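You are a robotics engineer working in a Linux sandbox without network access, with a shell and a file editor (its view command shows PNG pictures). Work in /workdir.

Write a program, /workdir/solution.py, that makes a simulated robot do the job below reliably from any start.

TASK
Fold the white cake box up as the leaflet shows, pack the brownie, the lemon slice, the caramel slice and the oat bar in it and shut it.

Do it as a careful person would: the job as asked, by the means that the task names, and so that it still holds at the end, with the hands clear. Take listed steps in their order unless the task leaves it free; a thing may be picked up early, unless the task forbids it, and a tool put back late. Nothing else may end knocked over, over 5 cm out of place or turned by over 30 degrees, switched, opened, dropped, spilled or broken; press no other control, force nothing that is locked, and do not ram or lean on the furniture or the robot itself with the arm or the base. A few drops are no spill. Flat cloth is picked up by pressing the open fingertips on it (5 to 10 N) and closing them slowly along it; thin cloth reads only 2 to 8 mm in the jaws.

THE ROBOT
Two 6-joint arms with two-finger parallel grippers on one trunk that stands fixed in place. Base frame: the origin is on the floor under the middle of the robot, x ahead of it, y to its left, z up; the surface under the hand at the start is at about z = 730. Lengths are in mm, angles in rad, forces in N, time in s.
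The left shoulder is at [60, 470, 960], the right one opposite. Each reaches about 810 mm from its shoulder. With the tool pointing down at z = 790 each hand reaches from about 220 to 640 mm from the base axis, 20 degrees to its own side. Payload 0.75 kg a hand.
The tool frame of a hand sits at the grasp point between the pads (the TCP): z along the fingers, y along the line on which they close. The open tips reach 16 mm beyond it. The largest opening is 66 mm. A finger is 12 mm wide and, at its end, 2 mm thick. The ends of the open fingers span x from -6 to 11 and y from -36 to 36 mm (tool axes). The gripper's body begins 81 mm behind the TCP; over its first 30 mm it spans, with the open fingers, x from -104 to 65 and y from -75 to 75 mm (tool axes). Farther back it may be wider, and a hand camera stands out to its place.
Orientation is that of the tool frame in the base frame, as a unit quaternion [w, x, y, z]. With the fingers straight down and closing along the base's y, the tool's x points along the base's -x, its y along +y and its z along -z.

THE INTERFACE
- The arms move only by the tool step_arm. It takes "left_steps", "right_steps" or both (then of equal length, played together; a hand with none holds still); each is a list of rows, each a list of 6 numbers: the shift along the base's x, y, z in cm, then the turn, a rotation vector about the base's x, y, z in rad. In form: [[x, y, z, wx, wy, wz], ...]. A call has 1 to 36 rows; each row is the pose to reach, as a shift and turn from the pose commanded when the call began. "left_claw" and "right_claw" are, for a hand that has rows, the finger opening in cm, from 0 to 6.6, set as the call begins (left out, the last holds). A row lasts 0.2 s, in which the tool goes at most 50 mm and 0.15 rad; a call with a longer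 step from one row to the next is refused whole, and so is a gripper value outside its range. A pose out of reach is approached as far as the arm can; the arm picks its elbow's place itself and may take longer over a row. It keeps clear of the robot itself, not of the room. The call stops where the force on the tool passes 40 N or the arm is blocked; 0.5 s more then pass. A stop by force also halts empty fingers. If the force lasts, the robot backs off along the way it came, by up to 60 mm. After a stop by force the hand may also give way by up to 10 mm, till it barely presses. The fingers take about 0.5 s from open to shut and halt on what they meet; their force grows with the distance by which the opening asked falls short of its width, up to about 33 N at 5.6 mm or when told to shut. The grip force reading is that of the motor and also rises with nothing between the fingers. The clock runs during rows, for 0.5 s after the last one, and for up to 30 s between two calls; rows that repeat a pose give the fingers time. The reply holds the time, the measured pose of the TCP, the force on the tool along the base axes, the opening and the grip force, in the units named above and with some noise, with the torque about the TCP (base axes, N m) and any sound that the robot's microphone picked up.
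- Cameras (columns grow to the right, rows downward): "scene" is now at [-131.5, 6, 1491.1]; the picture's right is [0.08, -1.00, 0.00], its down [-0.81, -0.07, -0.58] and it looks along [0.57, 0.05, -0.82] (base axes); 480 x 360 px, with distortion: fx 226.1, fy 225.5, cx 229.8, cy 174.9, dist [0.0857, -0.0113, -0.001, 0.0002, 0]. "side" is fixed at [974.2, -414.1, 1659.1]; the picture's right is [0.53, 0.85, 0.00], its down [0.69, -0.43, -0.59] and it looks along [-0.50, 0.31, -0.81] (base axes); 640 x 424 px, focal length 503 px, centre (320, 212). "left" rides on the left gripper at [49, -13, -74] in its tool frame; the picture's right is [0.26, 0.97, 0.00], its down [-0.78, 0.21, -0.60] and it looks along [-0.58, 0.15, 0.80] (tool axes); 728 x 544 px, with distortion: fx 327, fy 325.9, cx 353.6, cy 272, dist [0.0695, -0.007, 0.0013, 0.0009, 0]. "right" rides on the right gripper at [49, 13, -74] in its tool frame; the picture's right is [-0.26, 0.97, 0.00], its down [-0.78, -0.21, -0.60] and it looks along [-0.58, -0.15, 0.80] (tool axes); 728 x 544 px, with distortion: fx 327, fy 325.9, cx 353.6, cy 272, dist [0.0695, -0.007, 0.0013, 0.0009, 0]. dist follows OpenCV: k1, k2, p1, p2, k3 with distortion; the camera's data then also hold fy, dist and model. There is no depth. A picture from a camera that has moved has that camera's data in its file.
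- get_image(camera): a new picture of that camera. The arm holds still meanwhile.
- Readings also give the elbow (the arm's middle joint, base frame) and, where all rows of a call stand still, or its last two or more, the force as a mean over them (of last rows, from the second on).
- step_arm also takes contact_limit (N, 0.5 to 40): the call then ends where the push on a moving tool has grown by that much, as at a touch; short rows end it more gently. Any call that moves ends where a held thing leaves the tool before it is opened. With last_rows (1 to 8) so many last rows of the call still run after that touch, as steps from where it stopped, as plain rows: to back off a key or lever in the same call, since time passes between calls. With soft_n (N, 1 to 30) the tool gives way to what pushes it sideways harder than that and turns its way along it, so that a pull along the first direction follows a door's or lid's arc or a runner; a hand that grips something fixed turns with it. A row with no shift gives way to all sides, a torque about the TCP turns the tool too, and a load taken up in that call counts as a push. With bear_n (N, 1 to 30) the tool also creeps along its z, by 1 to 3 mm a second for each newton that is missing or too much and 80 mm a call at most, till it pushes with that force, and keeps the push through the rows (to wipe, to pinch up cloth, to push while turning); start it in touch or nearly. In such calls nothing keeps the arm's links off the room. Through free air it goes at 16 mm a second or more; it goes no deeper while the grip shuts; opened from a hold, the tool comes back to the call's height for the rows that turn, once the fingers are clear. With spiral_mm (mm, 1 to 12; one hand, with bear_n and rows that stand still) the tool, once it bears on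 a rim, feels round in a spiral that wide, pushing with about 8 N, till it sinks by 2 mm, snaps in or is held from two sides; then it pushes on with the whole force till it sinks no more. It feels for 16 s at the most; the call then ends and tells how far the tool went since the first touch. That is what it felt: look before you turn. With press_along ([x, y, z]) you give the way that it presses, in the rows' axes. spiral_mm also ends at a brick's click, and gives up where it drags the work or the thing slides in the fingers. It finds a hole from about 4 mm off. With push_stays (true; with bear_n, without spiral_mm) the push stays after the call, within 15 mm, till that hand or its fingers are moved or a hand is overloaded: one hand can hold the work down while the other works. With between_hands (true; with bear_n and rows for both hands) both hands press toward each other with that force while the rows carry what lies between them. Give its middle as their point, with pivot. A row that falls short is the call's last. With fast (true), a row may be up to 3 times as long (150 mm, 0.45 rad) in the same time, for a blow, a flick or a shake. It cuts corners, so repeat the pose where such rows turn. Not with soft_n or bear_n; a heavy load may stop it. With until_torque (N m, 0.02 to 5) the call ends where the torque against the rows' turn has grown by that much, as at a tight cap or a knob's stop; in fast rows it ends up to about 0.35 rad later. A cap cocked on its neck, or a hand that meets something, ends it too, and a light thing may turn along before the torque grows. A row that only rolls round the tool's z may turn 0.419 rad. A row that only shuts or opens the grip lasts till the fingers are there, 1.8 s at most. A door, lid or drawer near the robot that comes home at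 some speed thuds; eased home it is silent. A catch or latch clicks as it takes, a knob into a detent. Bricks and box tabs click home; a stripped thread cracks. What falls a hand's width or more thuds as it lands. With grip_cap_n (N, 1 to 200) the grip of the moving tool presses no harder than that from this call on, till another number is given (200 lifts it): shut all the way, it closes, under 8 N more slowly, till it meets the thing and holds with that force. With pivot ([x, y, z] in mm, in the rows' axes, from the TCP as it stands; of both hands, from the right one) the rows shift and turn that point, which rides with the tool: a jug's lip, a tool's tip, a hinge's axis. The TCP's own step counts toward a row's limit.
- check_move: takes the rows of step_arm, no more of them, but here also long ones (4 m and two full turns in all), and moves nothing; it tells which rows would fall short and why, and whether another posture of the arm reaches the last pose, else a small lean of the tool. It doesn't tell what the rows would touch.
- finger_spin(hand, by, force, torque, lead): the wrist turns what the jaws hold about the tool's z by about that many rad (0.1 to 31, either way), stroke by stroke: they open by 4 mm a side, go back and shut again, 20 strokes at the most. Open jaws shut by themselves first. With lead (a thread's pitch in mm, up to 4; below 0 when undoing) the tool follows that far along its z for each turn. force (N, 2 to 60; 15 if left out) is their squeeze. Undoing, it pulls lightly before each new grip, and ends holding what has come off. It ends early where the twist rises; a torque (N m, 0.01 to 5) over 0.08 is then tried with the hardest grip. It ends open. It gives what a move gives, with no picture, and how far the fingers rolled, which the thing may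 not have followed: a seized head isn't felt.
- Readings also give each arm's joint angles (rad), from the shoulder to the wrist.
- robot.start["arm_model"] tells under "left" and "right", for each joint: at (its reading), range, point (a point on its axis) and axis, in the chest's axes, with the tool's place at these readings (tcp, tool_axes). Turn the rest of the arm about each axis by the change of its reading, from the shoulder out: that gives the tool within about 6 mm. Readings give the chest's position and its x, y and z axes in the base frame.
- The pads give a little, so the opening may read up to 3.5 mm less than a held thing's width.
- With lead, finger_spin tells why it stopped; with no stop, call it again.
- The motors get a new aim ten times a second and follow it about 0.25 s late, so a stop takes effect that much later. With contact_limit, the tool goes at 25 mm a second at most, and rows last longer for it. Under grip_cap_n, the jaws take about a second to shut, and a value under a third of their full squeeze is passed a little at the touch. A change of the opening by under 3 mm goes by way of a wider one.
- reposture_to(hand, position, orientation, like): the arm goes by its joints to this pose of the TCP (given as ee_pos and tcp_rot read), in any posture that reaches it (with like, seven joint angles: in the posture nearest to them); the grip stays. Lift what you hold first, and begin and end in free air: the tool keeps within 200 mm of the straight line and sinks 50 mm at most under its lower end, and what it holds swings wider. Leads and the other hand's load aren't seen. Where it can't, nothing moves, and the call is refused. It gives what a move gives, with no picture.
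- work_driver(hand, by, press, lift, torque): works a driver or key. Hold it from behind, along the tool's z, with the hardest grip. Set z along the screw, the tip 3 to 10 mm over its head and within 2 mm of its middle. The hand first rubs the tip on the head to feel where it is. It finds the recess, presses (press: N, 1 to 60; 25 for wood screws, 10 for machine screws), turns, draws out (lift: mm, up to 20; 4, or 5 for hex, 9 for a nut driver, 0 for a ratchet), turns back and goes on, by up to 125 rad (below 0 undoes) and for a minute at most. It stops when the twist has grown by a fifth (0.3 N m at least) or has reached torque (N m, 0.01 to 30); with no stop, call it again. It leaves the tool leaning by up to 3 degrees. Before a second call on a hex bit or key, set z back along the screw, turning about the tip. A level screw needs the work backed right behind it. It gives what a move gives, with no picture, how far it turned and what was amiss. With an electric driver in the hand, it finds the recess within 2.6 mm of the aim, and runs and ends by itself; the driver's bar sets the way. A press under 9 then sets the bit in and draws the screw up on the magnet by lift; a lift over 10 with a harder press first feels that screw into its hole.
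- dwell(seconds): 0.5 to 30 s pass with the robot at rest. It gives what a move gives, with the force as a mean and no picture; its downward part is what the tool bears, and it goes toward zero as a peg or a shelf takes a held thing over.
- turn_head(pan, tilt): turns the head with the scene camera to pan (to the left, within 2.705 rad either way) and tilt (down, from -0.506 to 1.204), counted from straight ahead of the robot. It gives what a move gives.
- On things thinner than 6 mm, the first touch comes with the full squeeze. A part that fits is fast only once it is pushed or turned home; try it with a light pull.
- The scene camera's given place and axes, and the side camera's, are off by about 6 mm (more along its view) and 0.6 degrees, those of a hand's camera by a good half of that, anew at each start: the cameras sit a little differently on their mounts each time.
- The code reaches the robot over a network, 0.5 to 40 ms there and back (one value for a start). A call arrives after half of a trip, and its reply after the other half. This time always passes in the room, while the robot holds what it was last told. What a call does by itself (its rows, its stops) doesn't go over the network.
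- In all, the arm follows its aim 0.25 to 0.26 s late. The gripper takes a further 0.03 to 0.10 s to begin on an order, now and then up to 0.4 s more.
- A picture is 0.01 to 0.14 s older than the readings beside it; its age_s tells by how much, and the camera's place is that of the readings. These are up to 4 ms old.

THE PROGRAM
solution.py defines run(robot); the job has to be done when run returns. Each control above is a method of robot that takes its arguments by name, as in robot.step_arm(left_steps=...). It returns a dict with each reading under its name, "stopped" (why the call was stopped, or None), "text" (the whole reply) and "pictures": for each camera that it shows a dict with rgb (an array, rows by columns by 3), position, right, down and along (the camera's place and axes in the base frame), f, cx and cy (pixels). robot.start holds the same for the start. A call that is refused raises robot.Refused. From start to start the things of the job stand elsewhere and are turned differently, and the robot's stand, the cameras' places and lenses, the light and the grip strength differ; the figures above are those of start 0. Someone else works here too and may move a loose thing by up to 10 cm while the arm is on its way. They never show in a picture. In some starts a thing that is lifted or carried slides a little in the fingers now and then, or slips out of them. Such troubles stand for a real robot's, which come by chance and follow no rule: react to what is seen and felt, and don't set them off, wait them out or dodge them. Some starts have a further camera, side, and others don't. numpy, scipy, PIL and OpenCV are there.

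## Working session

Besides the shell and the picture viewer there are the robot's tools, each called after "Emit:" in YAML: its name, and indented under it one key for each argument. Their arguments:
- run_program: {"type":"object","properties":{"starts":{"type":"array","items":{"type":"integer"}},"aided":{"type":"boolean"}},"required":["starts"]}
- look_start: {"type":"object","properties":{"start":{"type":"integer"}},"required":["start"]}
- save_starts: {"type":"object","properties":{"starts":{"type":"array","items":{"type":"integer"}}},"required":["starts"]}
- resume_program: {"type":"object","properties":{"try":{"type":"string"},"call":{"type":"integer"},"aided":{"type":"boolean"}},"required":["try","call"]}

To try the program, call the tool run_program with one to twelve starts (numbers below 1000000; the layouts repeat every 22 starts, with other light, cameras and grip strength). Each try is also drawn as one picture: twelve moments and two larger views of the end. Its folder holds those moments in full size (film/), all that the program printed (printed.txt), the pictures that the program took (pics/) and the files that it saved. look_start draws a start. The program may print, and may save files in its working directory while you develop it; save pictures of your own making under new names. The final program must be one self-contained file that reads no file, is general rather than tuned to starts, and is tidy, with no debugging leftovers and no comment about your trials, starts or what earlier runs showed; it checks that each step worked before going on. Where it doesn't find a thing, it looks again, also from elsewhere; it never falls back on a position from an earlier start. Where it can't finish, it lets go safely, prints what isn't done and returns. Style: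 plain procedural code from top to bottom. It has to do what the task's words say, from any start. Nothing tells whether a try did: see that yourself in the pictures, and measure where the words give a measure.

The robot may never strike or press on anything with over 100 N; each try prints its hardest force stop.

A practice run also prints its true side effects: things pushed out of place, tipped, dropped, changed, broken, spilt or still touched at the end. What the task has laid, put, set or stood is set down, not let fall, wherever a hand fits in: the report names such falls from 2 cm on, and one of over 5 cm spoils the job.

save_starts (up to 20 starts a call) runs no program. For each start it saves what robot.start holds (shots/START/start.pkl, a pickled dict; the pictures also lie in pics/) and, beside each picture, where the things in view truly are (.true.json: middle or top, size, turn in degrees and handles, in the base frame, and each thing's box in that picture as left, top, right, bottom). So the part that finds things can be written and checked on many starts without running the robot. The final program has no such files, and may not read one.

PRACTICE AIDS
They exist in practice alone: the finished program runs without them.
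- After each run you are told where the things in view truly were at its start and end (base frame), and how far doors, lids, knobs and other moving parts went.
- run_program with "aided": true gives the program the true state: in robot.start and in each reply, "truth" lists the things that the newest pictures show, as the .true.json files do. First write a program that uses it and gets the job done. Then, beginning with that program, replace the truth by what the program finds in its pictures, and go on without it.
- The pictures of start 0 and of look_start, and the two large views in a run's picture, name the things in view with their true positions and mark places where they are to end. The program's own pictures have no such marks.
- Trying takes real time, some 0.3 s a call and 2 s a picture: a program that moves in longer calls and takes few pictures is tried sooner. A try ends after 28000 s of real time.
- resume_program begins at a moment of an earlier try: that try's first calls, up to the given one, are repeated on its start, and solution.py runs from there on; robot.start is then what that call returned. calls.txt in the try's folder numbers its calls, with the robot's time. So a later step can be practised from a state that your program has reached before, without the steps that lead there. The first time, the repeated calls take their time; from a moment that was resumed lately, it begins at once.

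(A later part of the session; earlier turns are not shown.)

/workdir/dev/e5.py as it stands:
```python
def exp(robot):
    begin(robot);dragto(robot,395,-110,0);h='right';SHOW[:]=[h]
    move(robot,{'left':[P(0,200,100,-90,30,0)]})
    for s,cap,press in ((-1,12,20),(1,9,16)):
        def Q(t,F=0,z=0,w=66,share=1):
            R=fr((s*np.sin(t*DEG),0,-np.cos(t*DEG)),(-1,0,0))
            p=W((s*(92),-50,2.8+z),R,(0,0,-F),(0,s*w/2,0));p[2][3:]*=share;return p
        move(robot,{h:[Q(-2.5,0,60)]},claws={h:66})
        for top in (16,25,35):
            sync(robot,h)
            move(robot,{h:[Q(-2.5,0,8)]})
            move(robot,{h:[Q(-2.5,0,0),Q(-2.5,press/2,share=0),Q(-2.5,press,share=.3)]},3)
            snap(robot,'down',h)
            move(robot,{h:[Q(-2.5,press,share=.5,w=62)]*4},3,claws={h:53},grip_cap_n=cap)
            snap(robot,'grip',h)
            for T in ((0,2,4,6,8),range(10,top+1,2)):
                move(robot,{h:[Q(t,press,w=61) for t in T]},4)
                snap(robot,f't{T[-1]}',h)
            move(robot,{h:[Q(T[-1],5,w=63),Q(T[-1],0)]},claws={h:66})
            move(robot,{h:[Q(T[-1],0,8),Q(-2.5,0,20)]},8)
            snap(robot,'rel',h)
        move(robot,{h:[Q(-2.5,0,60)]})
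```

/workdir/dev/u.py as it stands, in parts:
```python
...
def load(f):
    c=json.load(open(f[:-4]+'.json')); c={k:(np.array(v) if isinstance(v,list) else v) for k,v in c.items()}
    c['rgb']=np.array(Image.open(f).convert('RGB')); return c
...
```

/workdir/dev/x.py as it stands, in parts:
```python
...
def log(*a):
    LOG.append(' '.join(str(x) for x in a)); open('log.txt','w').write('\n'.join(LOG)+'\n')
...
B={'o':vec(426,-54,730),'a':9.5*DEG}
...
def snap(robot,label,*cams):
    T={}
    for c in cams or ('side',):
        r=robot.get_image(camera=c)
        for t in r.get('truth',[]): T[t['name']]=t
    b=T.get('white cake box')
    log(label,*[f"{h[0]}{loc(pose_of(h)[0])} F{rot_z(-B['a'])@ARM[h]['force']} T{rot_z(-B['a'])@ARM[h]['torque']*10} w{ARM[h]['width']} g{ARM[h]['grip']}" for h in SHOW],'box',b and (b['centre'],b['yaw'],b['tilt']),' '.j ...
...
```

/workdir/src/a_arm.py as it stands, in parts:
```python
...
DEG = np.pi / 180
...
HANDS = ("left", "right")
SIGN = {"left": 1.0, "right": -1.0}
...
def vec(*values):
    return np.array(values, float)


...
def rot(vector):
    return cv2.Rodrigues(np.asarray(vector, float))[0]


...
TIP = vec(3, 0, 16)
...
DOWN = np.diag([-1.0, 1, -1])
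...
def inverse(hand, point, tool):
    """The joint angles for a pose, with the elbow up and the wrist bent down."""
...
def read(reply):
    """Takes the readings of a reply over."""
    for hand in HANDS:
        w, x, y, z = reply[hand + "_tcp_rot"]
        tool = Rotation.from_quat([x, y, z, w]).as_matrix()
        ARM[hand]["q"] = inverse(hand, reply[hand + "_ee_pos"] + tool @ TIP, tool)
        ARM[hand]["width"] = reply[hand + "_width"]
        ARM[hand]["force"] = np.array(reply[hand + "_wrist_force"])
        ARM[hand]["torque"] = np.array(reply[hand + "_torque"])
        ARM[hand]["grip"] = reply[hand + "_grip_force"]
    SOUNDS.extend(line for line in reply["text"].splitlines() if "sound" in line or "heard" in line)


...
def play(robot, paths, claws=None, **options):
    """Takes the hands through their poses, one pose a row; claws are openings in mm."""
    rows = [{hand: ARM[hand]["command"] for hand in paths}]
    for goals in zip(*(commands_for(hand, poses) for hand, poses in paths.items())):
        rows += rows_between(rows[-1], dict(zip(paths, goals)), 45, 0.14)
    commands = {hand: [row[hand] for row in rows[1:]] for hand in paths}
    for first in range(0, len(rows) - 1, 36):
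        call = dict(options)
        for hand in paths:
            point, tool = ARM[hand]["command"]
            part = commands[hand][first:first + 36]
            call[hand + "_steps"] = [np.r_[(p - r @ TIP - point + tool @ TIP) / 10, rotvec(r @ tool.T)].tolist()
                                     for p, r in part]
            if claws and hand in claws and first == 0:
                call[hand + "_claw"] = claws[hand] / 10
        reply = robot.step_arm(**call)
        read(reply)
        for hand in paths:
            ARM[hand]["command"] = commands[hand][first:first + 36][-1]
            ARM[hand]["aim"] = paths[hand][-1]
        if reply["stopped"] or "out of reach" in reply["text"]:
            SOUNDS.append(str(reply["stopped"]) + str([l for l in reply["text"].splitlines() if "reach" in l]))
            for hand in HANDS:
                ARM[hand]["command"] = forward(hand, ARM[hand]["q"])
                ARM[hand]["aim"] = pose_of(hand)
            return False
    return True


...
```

```bash
cd /workdir && sed -i 's/commands = {hand: \[row\[hand\] for row in rows\[1:\]\]/commands = {hand: [row[hand][:2] for row in rows[1:]]/' src/a_arm.py && cat > dev/fake.py <<'E'
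import pickle,os,sys,numpy as np
G={};exec(compile(open('/workdir/solution.py').read(),'solution.py','exec'),G);globals().update({k:v for k,v in G.items() if k[0]!='_'})
class Fake:
    class Refused(Exception): pass
    def __init__(s):
        s.start=pickle.load(open('/workdir/shots/13/start.pkl','rb'));s.c={h:(vec(400,280*SIGN[h],930),DOWN) for h in HANDS};s.w={h:66 for h in HANDS};s.n=0;s.seen=set()
    def rep(s):
        s.n+=1;r=dict(s.start,stopped=None,text='');B=G['B']
        for h in HANDS:
            p,R=s.c[h];x,y,z,w=Rotation.from_matrix(R).as_quat();r[h+'_ee_pos']=p;r[h+'_tcp_rot']=[w,x,y,z];r[h+'_width']=s.w[h]
        r['truth']=[dict(name='white cake box',centre=list(B['o']),yaw=B['a']/DEG-180,tilt=0)];return r
    def chk(s,h):
        p,R=s.c[h];t=p+R@TIP;q=inverse(h,t,R);bad=[]
        if q[2]<.4 or q[1]>1.2: bad.append('reach')
        if q[4]<.2 or q[4]>2.2: bad.append('pitch')
        if abs(q[5])>2.9 or abs(q[3])>2.9: bad.append('roll')
        for b in bad:
            k=(h,b,len(G['LOG']))
            if k not in s.seen: s.seen.add(k);print(h,b,'after',G['LOG'][-1][:12] if G['LOG'] else '',len(G['LOG']),t.round(),q.round(2).tolist())
    def reposture_to(s,hand,position,orientation):
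        w,x,y,z=orientation;s.c[hand]=np.array(position),Rotation.from_quat([x,y,z,w]).as_matrix();s.chk(hand);return s.rep()
    def step_arm(s,**k):
        for h in HANDS:
            p,R=s.c[h]
            for r in k.get(h+'_steps',[]): s.c[h]=p+np.array(r[:3])*10,rot(r[3:])@R;s.chk(h)
            if h+'_claw' in k: s.w[h]=k[h+'_claw']*10
        return s.rep()
    def get_image(s,**k): return s.rep()
    dwell=turn_head=get_image
os.makedirs('/tmp/fk',exist_ok=True);os.chdir('/tmp/fk');f=Fake();G['run'](f);print('dry ok',f.n,[l for l in G['LOG'] if 'FAIL' in l])
E
cat > b.sh <<'E'
cd /workdir; cat src/a_arm.py dev/x.py "$@" > solution.py && python3 dev/fake.py
E
cat > l.sh <<'E'
cd /workdir; cat $(ls -dt runs/*|head -1)/log.txt | cut -c1-330
E
chmod +x b.sh l.sh; ./b.sh dev/e5.py
```

```text
left pitch after  0 [415.  35. 761.] [-0.84, 0.68, 1.71, -0.68, 0.18, 0.83]
dry ok 99 []
```

Emit:
run_program:
  starts: [13]
  aided: true

```text
start 13: the program ran to its end; ended at 95 s after 99 calls; force stops 0; side effects: none; picture: runs/029_start13/film.png
truly, at the start (base frame, mm): white cake box middle [426.0, -54.0, 731.0], turned -171.0 degrees; brownie middle [276.0, 260.0, 746.0], turned -93.0 degrees; white cake box inside top [426.0, -56.0, 733.0], turned -171.0 degrees; lemon slice middle [348.0, 259.0, 744.0], turned -98.0 degrees; caramel slice middle [420.0, 253.0, 745.0], turned -100.0 degrees; oat bar middle [491.0, 239.0, 745.0], turned -94.0 degrees; chimney biscuit middle [468.0, 478.0, 766.0], turned -90.0 degrees; white cake box right front ear middle [282.0, 36.0, 731.0], turned to -0.0 degrees (shut 90.0, open 0.0); white cake box right side middle [300.0, -75.0, 731.0], turned to 0.0 degrees (shut 90.0, open 0.0);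 forked tree biscuit middle [516.0, 478.0, 776.0], turned -90.0 degrees; forked tree biscuit middle [564.0, 478.0, 776.0], turned -90.0 degrees; white cake box front wall middle [407.0, 57.0, 731.0], turned to -0.0 degrees (shut 90.0, open 0.0); white cake box wall top middle [402.0, 85.0, 731.0], turned to -0.0 degrees (shut 90.0, open 0.0); snowman biscuit middle [516.0, 563.0, 775.0], turned -90.0 degrees; white cake box right back ear middle [319.0, -185.0, 731.0], turned to 0.0 degrees (shut 90.0, open 0.0); fence biscuit middle [468.0, 563.0, 760.0], turned -90.0 degrees
truly, at the end (base frame, mm): white cake box middle [392.0, -105.0, 731.0], turned -179.0 degrees; brownie middle [276.0, 260.0, 746.0], turned -93.0 degrees; white cake box inside top [392.0, -107.0, 733.0], turned -179.0 degrees; lemon slice middle [348.0, 259.0, 744.0], turned -98.0 degrees; caramel slice middle [420.0, 253.0, 745.0], turned -100.0 degrees; oat bar middle [491.0, 239.0, 745.0], turned -94.0 degrees; white cake box left side middle [518.0, -103.0, 740.0], turned to 19.6 degrees (shut 90.0, open 0.0); white cake box left back ear middle [519.0, -215.0, 740.0], turned to 0.1 degrees (shut 90.0, open 0.0); white cake box inner wall middle [389.0, 64.0, 732.0], turned to 0.0 degrees (shut 90.0, open 0.0); white cake box wall top middle [390.0, 36.0, 732.0], turned to 0.1 degrees (shut 90.0, open 0.0); white cake box front wall middle [390.0, 7.0, 732.0], turned to 0.3 degrees (shut 90.0, open 0.0); white cake box back wall middle [394.0, -217.0, 732.0], turned to 0.0 degrees (shut 90.0, open 0.0); white cake box left front ear middle [516.0, 9.0, 740.0], turned to 0.1 degrees (shut 90.0, open 0.0); small steel tray middle [383.0, 252.0, 735.0], turned -96.0 degrees; white cake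 box left lid wing middle [513.0, -326.0, 732.0], turned to 0.2 degrees (shut 90.0, open 0.0); white cake box right front ear middle [266.0, 5.0, 742.0], turned to 0.1 degrees (shut 90.0, open 0.0)
truly, parts that move: white cake box right front ear turns from 90 (shut) to 0 (open) degrees: -0 at the start, -0 to 0.1 on the way, 0.1 at the end; white cake box right side turns from 90 (shut) to 0 (open) degrees: 0 at the start, 0 to 57.8 on the way, 25.3 at the end; white cake box front wall turns from 90 (shut) to 0 (open) degrees: -0 at the start, -0 to 0.4 on the way, 0.3 at the end; white cake box wall top turns from 90 (shut) to 0 (open) degrees: -0 at the start, -0 to 0.1 on the way, 0.1 at the end; white cake box right back ear turns from 90 (shut) to 0 (open) degrees: 0 at the start, 0 to 0.1 on the way, 0.1 at the end; white cake box inner wall turns from 90 (shut) to 0 (open) degrees: -0 at the start, -0 to -0 on the way, 0 at the end; white cake box right lid wing turns from 90 (shut) to 0 (open) degrees: 0 at the start, 0 to 0.3 on the way, 0.3 at the end; white cake box lid turns from 90 (shut) to 0 (open) degrees: 0 at the start, 0 to 0.1 on the way, 0 at the end
```

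```bash
/workdir/l.sh
```

```text
down r[-124.   -49.     1.6] F[-1.9 -3.4 26. ] T[-2.5  2.4  1.8] w65.5 g0.1 box ([401.0, -105.0, 731.0], -180.0, 0) 
grip r[-123.3  -49.1    1.5] F[ 0.9  3.  27.6] T[-2.9 -4.4  0.8] w61.3 g12.1 box ([399.0, -105.0, 731.0], -180.0, 0) 
t8 r[-122.8  -49.1    7.5] F[-5.  -4.  24.1] T[-1.3 -9.  -1.9] w60.7 g10.8 box ([399.0, -105.0, 731.0], -180.0, 0) Sn=13
t16 r[-121.5  -49.1   11.4] F[-6.1 -4.2 24.6] T[-1.7 -8.5 -3.2] w59.9 g11.4 box ([399.0, -105.0, 731.0], -180.0, 0) Sn=22
rel r[-125.9  -49.8   20.7] F[ 3.5  4.5 -4.2] T[-0.7  0.4  0.3] w66.0 g0.1 box ([399.0, -105.0, 731.0], -180.0, 0) Sn=5
down r[-124.8  -50.2    1.8] F[-2.2 -6.3 24.9] T[-0.9 -0.3  0.5] w65.9 g0.1 box ([399.0, -105.0, 731.0], -180.0, 0) Sn=5
grip r[-123.6  -50.1    1.7] F[-3.1 -2.1 25.9] T[-1.6 -9.1 -0.9] w60.5 g11.8 box ([398.0, -105.0, 731.0], -180.0, 0) Sn=5
t8 r[-122.9  -50.1    7.3] F[-5.  -5.8 26.1] T[-0.3 -8.8 -1.4] w59.9 g9.9 box ([398.0, -105.0, 731.0], -180.0, 0) Sn=18
t24 r[-119.7  -50.4   15.2] F[-7.3 -4.6 26.5] T[-2.2 -7.6 -3. ] w58.0 g11.0 box ([398.0, -105.0, 731.0], -180.0, 0) Sn=37
rel r[-125.8  -49.3   21.2] F[ 5.   5.3 -4.4] T[-0.4  0.7  0.4] w66.0 g0.0 box ([398.0, -105.0, 731.0], -180.0, 0) Sn=13
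down r[-123.7  -49.8    1.5] F[ 0.4 -2.6 23.9] T[-1.4  4.1  0.8] w65.8 g0.0 box ([398.0, -105.0, 731.0], -180.0, 0) Sn=13
grip r[-122.5  -50.     1.6] F[-1.4 -1.  24.8] T[-2.2 -6.1 -1.2] w59.8 g12.6 box ([396.0, -104.0, 731.0], -179.0, 0) Sn=13
t8 r[-121.6  -49.7    7.3] F[-3.4 -5.2 23.9] T[-1.2 -7.6 -0.6] w59.0 g12.0 box ([396.0, -104.0, 731.0], -179.0, 0) Sn=27
t34 r[-114.9  -50.    18.6] F[-6.5 -3.3 25.2] T[-0.4 -5.7 -1.7] w54.6 g0.9 box ([396.0, -104.0, 731.0], -179.0, 0) Sn=58
rel r[-125.2  -49.4   22. ] F[ 3.6  5.3 -2.9] T[-0.5  0.6  0.1] w65.8 g0.0 box ([396.0, -105.0, 731.0], -179.0, 0) Sn=25
down r[125.8 -49.4   1.6] F[ 0.8  0.4 20.5] T[-1.6  6.3  1. ] w65.7 g0.1 box ([396.0, -105.0, 731.0], -179.0, 0) 
grip r[122.  -49.1   2. ] F[ 1.7  1.2 12.9] T[-0.5  2.7  0.6] w57.4 g7.5 box ([396.0, -105.0, 731.0], -179.0, 0) 
t8 r[121.3 -49.3   7.4] F[ 7.1  5.1 10.3] T[0.2 5.4 0.5] w57.0 g7.1 box ([396.0, -105.0, 731.0], -179.0, 0) Sf=12
t16 r[120.  -49.8  11.4] F[9.  6.5 9. ] T[-0.7  4.7 -0.7] w55.8 g7.4 box ([395.0, -105.0, 731.0], -180.0, 0) Sf=21
rel r[125.2 -51.3  22.2] F[-11.   -6.9   1.9] T[-0.3 -0.5 -0.3] w65.9 g0.1 box ([394.0, -105.0, 731.0], -179.0, 0) Sf=4
down r[127.  -48.8   1.5] F[ 6.8  3.4 20. ] T[-2.1  8.4  0.8] w65.9 g0.2 box ([394.0, -105.0, 731.0], -179.0, 0) Sf=4
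grip r[122.  -48.7   1.9] F[8.6 6.2 9.8] T[-1.   3.9 -1.9] w56.4 g7.3 box ([394.0, -105.0, 731.0], -179.0, 0) Sf=4
t8 r[121.3 -48.6   7.1] F[9.2 5.6 9.8] T[-0.1  5.1  0.3] w55.9 g6.5 box ([394.0, -105.0, 731.0], -179.0, 0) Sf=15
t24 r[118.6 -49.1  14.9] F[8.2 6.2 8.9] T[-0.7  4.2 -0.3] w54.7 g3.1 box ([393.0, -105.0, 731.0], -180.0, 0) Sf=32
rel r[124.5 -51.3  21.6] F[-9.3 -6.8  1.8] T[-0.  -0.2 -0.4] w66.1 g0.0 box ([392.0, -106.0, 731.0], -179.0, 0) Sf=10
down r[124.4 -51.4   1.5] F[-2.2 -2.1 21.2] T[-1.2 -4.3 -0.6] w64.4 g0.1 box ([392.0, -106.0, 731.0], -179.0, 0) Sf=10
grip r[123.  -51.5   1.8] F[-4.8 -4.8 11.1] T[0.6 1.6 1.2] w56.4 g7.0 box ([393.0, -106.0, 731.0], -179.0, 0) Sf=10
t8 r[122.4 -51.2   7.1] F[ 6.9  3.6 11.1] T[-1.1  5.3  1.5] w55.8 g6.0 box ([393.0, -106.0, 731.0], -179.0, 0) Sf=22
t34 r[116.7 -51.8  18.9] F[ 6.4  4.3 10. ] T[-0.2  3.3 -1.2] w53.3 g0.3 box ([393.0, -106.0, 731.0], -180.0, 0) Sf=49
rel r[125.  -51.   20.8] F[-10.5  -6.7   1.7] T[-0.8 -0.1 -0.7] w65.8 g0.1 box ([392.0, -105.0, 731.0], -179.0, 0) Sf=20
```

```bash
cd /workdir && ls && cat src/a_arm.py && cat b.sh l.sh
```

```text
b.sh
dev
l.sh
pics
runs
shots
solution.py
src
start0
"""Fold the cake box, pack the four cakes in it and shut it.

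Lengths are in mm and angles in rad. A hand's pose is the point midway between the
ends of its fingers together with the rotation matrix of its tool frame.
"""
import cv2
import numpy as np
from scipy.ndimage import gaussian_filter, map_coordinates
from scipy.spatial.transform import Rotation

DEG = np.pi / 180
EX, EY, EZ = np.eye(3)
HANDS = ("left", "right")
SIGN = {"left": 1.0, "right": -1.0}
TABLE = 730.0


class GiveUp(Exception):
    """A step could not be finished."""


def vec(*values):
    return np.array(values, float)


def unit(v):
    return v / np.linalg.norm(v)


def wrap(angle):
    return (angle + np.pi) % (2 * np.pi) - np.pi


def rot(vector):
    return cv2.Rodrigues(np.asarray(vector, float))[0]


def rotvec(matrix):
    return Rotation.from_matrix(matrix).as_rotvec()


def rot_y(angle):
    c, s = np.cos(angle), np.sin(angle)
    return np.array([[c, 0, s], [0, 1, 0], [-s, 0, c]])


def rot_z(angle):
    c, s = np.cos(angle), np.sin(angle)
    return np.array([[c, -s, 0], [s, c, 0], [0, 0, 1]])


# ---------------------------------------------------------------- the arms

SHOULDER = {hand: vec(60, 470 * SIGN[hand], 960) for hand in HANDS}
UPPER_ARM = vec(59.55, 0, 300)
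FOREARM = 300.0
WRIST_TO_TCP = 200.0
TIP = vec(3, 0, 16)
STIFFNESS = vec(80, 230, 230, 30, 60, 15)
DOWN = np.diag([-1.0, 1, -1])

# Per arm: the pose last commanded, the joint readings, how far the true joints and the
# camera are from the read ones, and the dead band and the sag of the joints.
ARM = {hand: {"offset": np.zeros(6), "mount": np.zeros(6), "sag": np.ones(6), "band": np.ones(6)}
       for hand in HANDS}
SOUNDS = []


def forward(hand, q):
    """The pose of a hand at the joint angles q."""
    upper = rot_z(q[0]) @ rot_y(q[1])
    fore = upper @ rot_y(q[2])
    tool = fore @ rot_z(q[3]) @ rot_y(q[4]) @ rot_z(q[5])
    wrist = SHOULDER[hand] + upper @ UPPER_ARM + fore[:, 2] * FOREARM
    return wrist + tool @ (TIP + EZ * WRIST_TO_TCP), tool


def inverse(hand, point, tool):
    """The joint angles for a pose, with the elbow up and the wrist bent down."""
    wrist = point - tool @ (TIP + EZ * WRIST_TO_TCP) - SHOULDER[hand]
    upper, crook = np.linalg.norm(UPPER_ARM), np.arctan2(UPPER_ARM[0], UPPER_ARM[2])
    bend = np.arccos(np.clip((wrist @ wrist - upper**2 - FOREARM**2) / (2 * upper * FOREARM), -1, 1))
    heading = np.arctan2(wrist[1], wrist[0])
    lean = (np.arctan2(np.hypot(wrist[0], wrist[1]), wrist[2])
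            - np.arctan2(FOREARM * np.sin(bend), upper + FOREARM * np.cos(bend)))
    m = (rot_z(heading) @ rot_y(lean + bend)).T @ tool
    return vec(heading, lean - crook, bend + crook, np.arctan2(m[1, 2], m[0, 2]),
               np.arccos(np.clip(m[2, 2], -1, 1)), np.arctan2(m[2, 1], -m[2, 0]))


def slack(hand, q):
    """How far the joints sag beyond their command, and the half width of their dead band."""
    fore = rot_y(q[1] + q[2])
    wrist = fore @ rot_z(q[3])
    along = (wrist @ rot_y(q[4]))[:, 2]
    moment = vec(-along[1], along[0], 0)
    sag = vec(0, 0.987 * np.sin(q[1] + 0.196) + 0.55 * fore[0, 2] + 0.05 * along[0],
              0.527 * fore[0, 2] + 0.2 * along[0], 0.6 * moment @ fore[:, 2],
              0.3 * moment @ wrist[:, 1] + 0.05, 0)
    band = vec(0.233, 0.231 + 0.431 * sag[1], 0.487, 0.11, 0.11, 0.37)
    return sag * DEG * ARM[hand]["sag"], band * DEG * ARM[hand]["band"]


def read(reply):
    """Takes the readings of a reply over."""
    for hand in HANDS:
        w, x, y, z = reply[hand + "_tcp_rot"]
        tool = Rotation.from_quat([x, y, z, w]).as_matrix()
        ARM[hand]["q"] = inverse(hand, reply[hand + "_ee_pos"] + tool @ TIP, tool)
        ARM[hand]["width"] = reply[hand + "_width"]
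        ARM[hand]["force"] = np.array(reply[hand + "_wrist_force"])
        ARM[hand]["torque"] = np.array(reply[hand + "_torque"])
        ARM[hand]["grip"] = reply[hand + "_grip_force"]
    SOUNDS.extend(line for line in reply["text"].splitlines() if "sound" in line or "heard" in line)


def pose_of(hand):
    """Where a hand truly is."""
    return forward(hand, ARM[hand]["q"] + ARM[hand]["offset"])


def reposture(robot, hand, point, tool):
    """Sends an arm to a pose by its joints, after which its commanded pose is known."""
    x, y, z, w = Rotation.from_matrix(tool).as_quat()
    read(robot.reposture_to(hand=hand, position=(point - tool @ TIP).tolist(), orientation=[w, x, y, z]))
    ARM[hand]["command"] = point, tool
    ARM[hand]["aim"] = pose_of(hand)


def jacobian(hand, q):
    """How far the fingertips go (m) and turn (rad) for each rad of each joint."""
    point, tool = forward(hand, q)
    moved = [forward(hand, q + step) for step in np.eye(6) * 1e-5]
    return np.array([np.r_[(p - point) / 1000, rotvec(r @ tool.T)] for p, r in moved]).T * 1e5


def commands_for(hand, poses):
    """The poses to command so that the hand, for all its sag and friction, follows the given ones.

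    A third item in a pose is the force with which the fingertips are to push there.
    """
    arm = ARM[hand]
    sag, band = slack(hand, arm["q"])
    lead = np.clip(wrap(inverse(hand, *arm["command"]) + sag - arm["q"]) / band, -1, 1)
    last = arm["q"]
    commands = []
    for pose in poses:
        q = inverse(hand, *pose[:2]) - arm["offset"]
        sag, band = slack(hand, q)
        lead = np.clip(lead + wrap(q - last) / (0.12 * band + 0.02 * DEG), -1, 1)
        strain = jacobian(hand, q).T @ pose[2] / STIFFNESS if len(pose) > 2 else 0
        commands.append(forward(hand, q - sag + lead * band + strain))
        last = q
    return commands


def rows_between(starts, goals, step, turn):
    """Evenly spaced poses of each hand from its start to its goal."""
    rows = 1 + int(max(max(np.linalg.norm(goals[hand][0] - starts[hand][0]) / step,
                           np.linalg.norm(rotvec(goals[hand][1] @ starts[hand][1].T)) / turn) for hand in goals))
    return [{hand: between(starts[hand], goals[hand], (row + 1) / rows) for hand in goals} for row in range(rows)]


def play(robot, paths, claws=None, **options):
    """Takes the hands through their poses, one pose a row; claws are openings in mm."""
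    rows = [{hand: ARM[hand]["command"] for hand in paths}]
    for goals in zip(*(commands_for(hand, poses) for hand, poses in paths.items())):
        rows += rows_between(rows[-1], dict(zip(paths, goals)), 45, 0.14)
    commands = {hand: [row[hand][:2] for row in rows[1:]] for hand in paths}
    for first in range(0, len(rows) - 1, 36):
        call = dict(options)
        for hand in paths:
            point, tool = ARM[hand]["command"]
            part = commands[hand][first:first + 36]
            call[hand + "_steps"] = [np.r_[(p - r @ TIP - point + tool @ TIP) / 10, rotvec(r @ tool.T)].tolist()
                                     for p, r in part]
            if claws and hand in claws and first == 0:
                call[hand + "_claw"] = claws[hand] / 10
        reply = robot.step_arm(**call)
        read(reply)
        for hand in paths:
            ARM[hand]["command"] = commands[hand][first:first + 36][-1]
            ARM[hand]["aim"] = paths[hand][-1]
        if reply["stopped"] or "out of reach" in reply["text"]:
            SOUNDS.append(str(reply["stopped"]) + str([l for l in reply["text"].splitlines() if "reach" in l]))
            for hand in HANDS:
                ARM[hand]["command"] = forward(hand, ARM[hand]["q"])
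                ARM[hand]["aim"] = pose_of(hand)
            return False
    return True


def between(a, b, share):
    pushes = [pose[2] if len(pose) > 2 else np.zeros(6) for pose in (a, b)]
    return (a[0] + (b[0] - a[0]) * share, rot(rotvec(b[1] @ a[1].T) * share) @ a[1],
            pushes[0] + (pushes[1] - pushes[0]) * share)


def move(robot, ways, step=25.0, claws=None, **options):
    """Takes the hands through their waypoints in lockstep, by at most step mm a row."""
    paths = {hand: [] for hand in ways}
    last = {hand: ARM[hand]["aim"] for hand in ways}
    for index in range(max(len(way) for way in ways.values())):
        goal = {hand: way[min(index, len(way) - 1)] for hand, way in ways.items()}
        rows = 1 + int(max(max(np.linalg.norm(goal[hand][0] - last[hand][0]) / step,
                               np.linalg.norm(rotvec(goal[hand][1] @ last[hand][1].T)) / 0.09)
                           for hand in ways))
        for hand in ways:
            paths[hand] += [between(last[hand], goal[hand], (row + 1) / rows) for row in range(rows)]
        last = goal
    return play(robot, paths, claws, **options)


def tool_frame(heading, lean, roll):
    """Fingers that lean from straight down toward a heading, rolled about themselves (degrees)."""
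    return rot_z(heading * DEG) @ rot_y(-lean * DEG) @ rot_z(roll * DEG) @ DOWN


cd /workdir; cat src/a_arm.py dev/x.py "$@" > solution.py && python3 dev/fake.py
cd /workdir; cat $(ls -dt runs/*|head -1)/log.txt | cut -c1-330
```

```bash
cd /workdir && cat dev/x.py && cat dev/e5.py && cat dev/fake.py
```

```text
import pickle
np.set_printoptions(precision=1,suppress=True,linewidth=200)
LOG=[];SHOW=list(HANDS)
def log(*a):
    LOG.append(' '.join(str(x) for x in a)); open('log.txt','w').write('\n'.join(LOG)+'\n')
ARM['left']['offset']=vec(0.05,0,0.05,-0.42,-0.03,1.75)*DEG
ARM['right']['offset']=vec(-0.52,-0.08,0.05,0.83,0.76,-3.03)*DEG
B={'o':vec(426,-54,730),'a':9.5*DEG}
def P(x,y,z,hd,lean,roll,f=(0,0,0)): return B['o']+rot_z(B['a'])@vec(x,y,z), rot_z(B['a'])@tool_frame(hd,lean,roll),np.r_[rot_z(B['a'])@vec(*f),0,0,0]
def loc(p): return rot_z(-B['a'])@(p-B['o'])
SH={'right side':'Sn','left side':'Sf','right front ear':'Efn','left front ear':'Eff','right back ear':'Ebn','left back ear':'Ebf','front wall':'F','wall top':'T','inner wall':'I','back wall':'B','lid':'L','lid flap':'Fl','right lid wing':'Wn','left lid wing':'Wf'}
def snap(robot,label,*cams):
    T={}
    for c in cams or ('side',):
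        r=robot.get_image(camera=c)
        for t in r.get('truth',[]): T[t['name']]=t
    b=T.get('white cake box')
    log(label,*[f"{h[0]}{loc(pose_of(h)[0])} F{rot_z(-B['a'])@ARM[h]['force']} T{rot_z(-B['a'])@ARM[h]['torque']*10} w{ARM[h]['width']} g{ARM[h]['grip']}" for h in SHOW],'box',b and (b['centre'],b['yaw'],b['tilt']),' '.join(f"{v}={T['white cake box '+k]['now']:.0f}" for k,v in SH.items() if 'white cake box '+k in T and abs(T['white cake box '+k]['now'])>.5),*SOUNDS);SOUNDS.clear()
def begin(robot):
    read(robot.start)
    for h in HANDS: reposture(robot,h,vec(400,280*SIGN[h],930),DOWN)
def run(robot):
    try: exp(robot)
    except (GiveUp,robot.Refused) as e: log('FAIL',e); snap(robot,'end')
VERB=[0]
_play=play
def play(robot,paths,*a,**k):
    r=_play(robot,paths,*a,**k)
    if VERB[0]:
      for h in HANDS:
        A=ARM[h];qc=inverse(h,*A['command']);s,b=slack(h,A['q'])
        log('  ',h[0],h in paths,'err',pose_of(h)[0]-A['aim'][0],'dq',wrap(A['q']+A['offset']-inverse(h,*A['aim']))/DEG,'lead',wrap(qc+s-A['q'])/b,'q',A['q'],A['force'])
    return r
def sync(robot,cam='side'):
    b=[t for t in robot.get_image(camera=cam)['truth'] if t['name']=='white cake box']
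    if b: B['o']=vec(*b[0]['centre'][:2],730);B['a']=wrap((b[0]['yaw']+180)*DEG)
def drag(robot,d):
    W=lambda z,f=0:{'left':[P(0,70,z,-70,30,0,(0,0,-f))],'right':[P(0,-170,z,60,10,0,(0,0,-f))]}
    move(robot,W(100),claws={'left':0,'right':0});move(robot,W(12));move(robot,W(2),5);move(robot,W(2,5))
    B['o']=B['o']+d
    move(robot,W(2,5),8);move(robot,W(40),8);sync(robot)
_move=move
def move(*a,**k):
    if not _move(*a,**k): raise GiveUp('stop')
def fr(along,across):
    z=unit(vec(*along));y=vec(*across);y=unit(y-z*(y@z));return np.column_stack([np.cross(y,z),y,z])
def W(p,R,f=(0,0,0),at=(0,0,0)):
    Z=rot_z(B['a']);r=Z@R@vec(*at);f=Z@vec(*f);return B['o']+Z@vec(*p)-r,Z@R,np.r_[f,np.cross(r,f)/1000]
def dragto(robot,x,y,a):
    Wy=lambda z,f=0:{'left':[P(0,90,z,-70,35,0,(0,0,-f))],'right':[P(0,-170,z,60,10,0,(0,0,-f))]}
    for i in range(2):
        move(robot,Wy(40),claws={'left':0,'right':0});move(robot,Wy(12));move(robot,Wy(2),5);move(robot,Wy(2,5))
        B['o']=vec(x,y,730);B['a']=a*DEG
        move(robot,Wy(2,5),8);move(robot,Wy(40),8);sync(robot)
def exp(robot):
    begin(robot);dragto(robot,395,-110,0);h='right';SHOW[:]=[h]
    move(robot,{'left':[P(0,200,100,-90,30,0)]})
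    for s,cap,press in ((-1,12,20),(1,9,16)):
        def Q(t,F=0,z=0,w=66,share=1):
            R=fr((s*np.sin(t*DEG),0,-np.cos(t*DEG)),(-1,0,0))
            p=W((s*(92),-50,2.8+z),R,(0,0,-F),(0,s*w/2,0));p[2][3:]*=share;return p
        move(robot,{h:[Q(-2.5,0,60)]},claws={h:66})
        for top in (16,25,35):
            sync(robot,h)
            move(robot,{h:[Q(-2.5,0,8)]})
            move(robot,{h:[Q(-2.5,0,0),Q(-2.5,press/2,share=0),Q(-2.5,press,share=.3)]},3)
            snap(robot,'down',h)
            move(robot,{h:[Q(-2.5,press,share=.5,w=62)]*4},3,claws={h:53},grip_cap_n=cap)
            snap(robot,'grip',h)
            for T in ((0,2,4,6,8),range(10,top+1,2)):
                move(robot,{h:[Q(t,press,w=61) for t in T]},4)
                snap(robot,f't{T[-1]}',h)
            move(robot,{h:[Q(T[-1],5,w=63),Q(T[-1],0)]},claws={h:66})
            move(robot,{h:[Q(T[-1],0,8),Q(-2.5,0,20)]},8)
            snap(robot,'rel',h)
        move(robot,{h:[Q(-2.5,0,60)]})
import pickle,os,sys,numpy as np
G={};exec(compile(open('/workdir/solution.py').read(),'solution.py','exec'),G);globals().update({k:v for k,v in G.items() if k[0]!='_'})
class Fake:
    class Refused(Exception): pass
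    def __init__(s):
        s.start=pickle.load(open('/workdir/shots/13/start.pkl','rb'));s.c={h:(vec(400,280*SIGN[h],930),DOWN) for h in HANDS};s.w={h:66 for h in HANDS};s.n=0;s.seen=set()
    def rep(s):
        s.n+=1;r=dict(s.start,stopped=None,text='');B=G['B']
        for h in HANDS:
            p,R=s.c[h];x,y,z,w=Rotation.from_matrix(R).as_quat();r[h+'_ee_pos']=p;r[h+'_tcp_rot']=[w,x,y,z];r[h+'_width']=s.w[h]
        r['truth']=[dict(name='white cake box',centre=list(B['o']),yaw=B['a']/DEG-180,tilt=0)];return r
    def chk(s,h):
        p,R=s.c[h];t=p+R@TIP;q=inverse(h,t,R);bad=[]
        if q[2]<.4 or q[1]>1.2: bad.append('reach')
        if q[4]<.2 or q[4]>2.2: bad.append('pitch')
        if abs(q[5])>2.9 or abs(q[3])>2.9: bad.append('roll')
        for b in bad:
            k=(h,b,len(G['LOG']))
            if k not in s.seen: s.seen.add(k);print(h,b,'after',G['LOG'][-1][:12] if G['LOG'] else '',len(G['LOG']),t.round(),q.round(2).tolist())
    def reposture_to(s,hand,position,orientation):
        w,x,y,z=orientation;s.c[hand]=np.array(position),Rotation.from_quat([x,y,z,w]).as_matrix();s.chk(hand);return s.rep()
    def step_arm(s,**k):
        for h in HANDS:
            p,R=s.c[h]
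            for r in k.get(h+'_steps',[]): s.c[h]=p+np.array(r[:3])*10,rot(r[3:])@R;s.chk(h)
            if h+'_claw' in k: s.w[h]=k[h+'_claw']*10
        return s.rep()
    def get_image(s,**k): return s.rep()
    dwell=turn_head=get_image
os.makedirs('/tmp/fk',exist_ok=True);os.chdir('/tmp/fk');f=Fake();G['run'](f);print('dry ok',f.n,[l for l in G['LOG'] if 'FAIL' in l])
```

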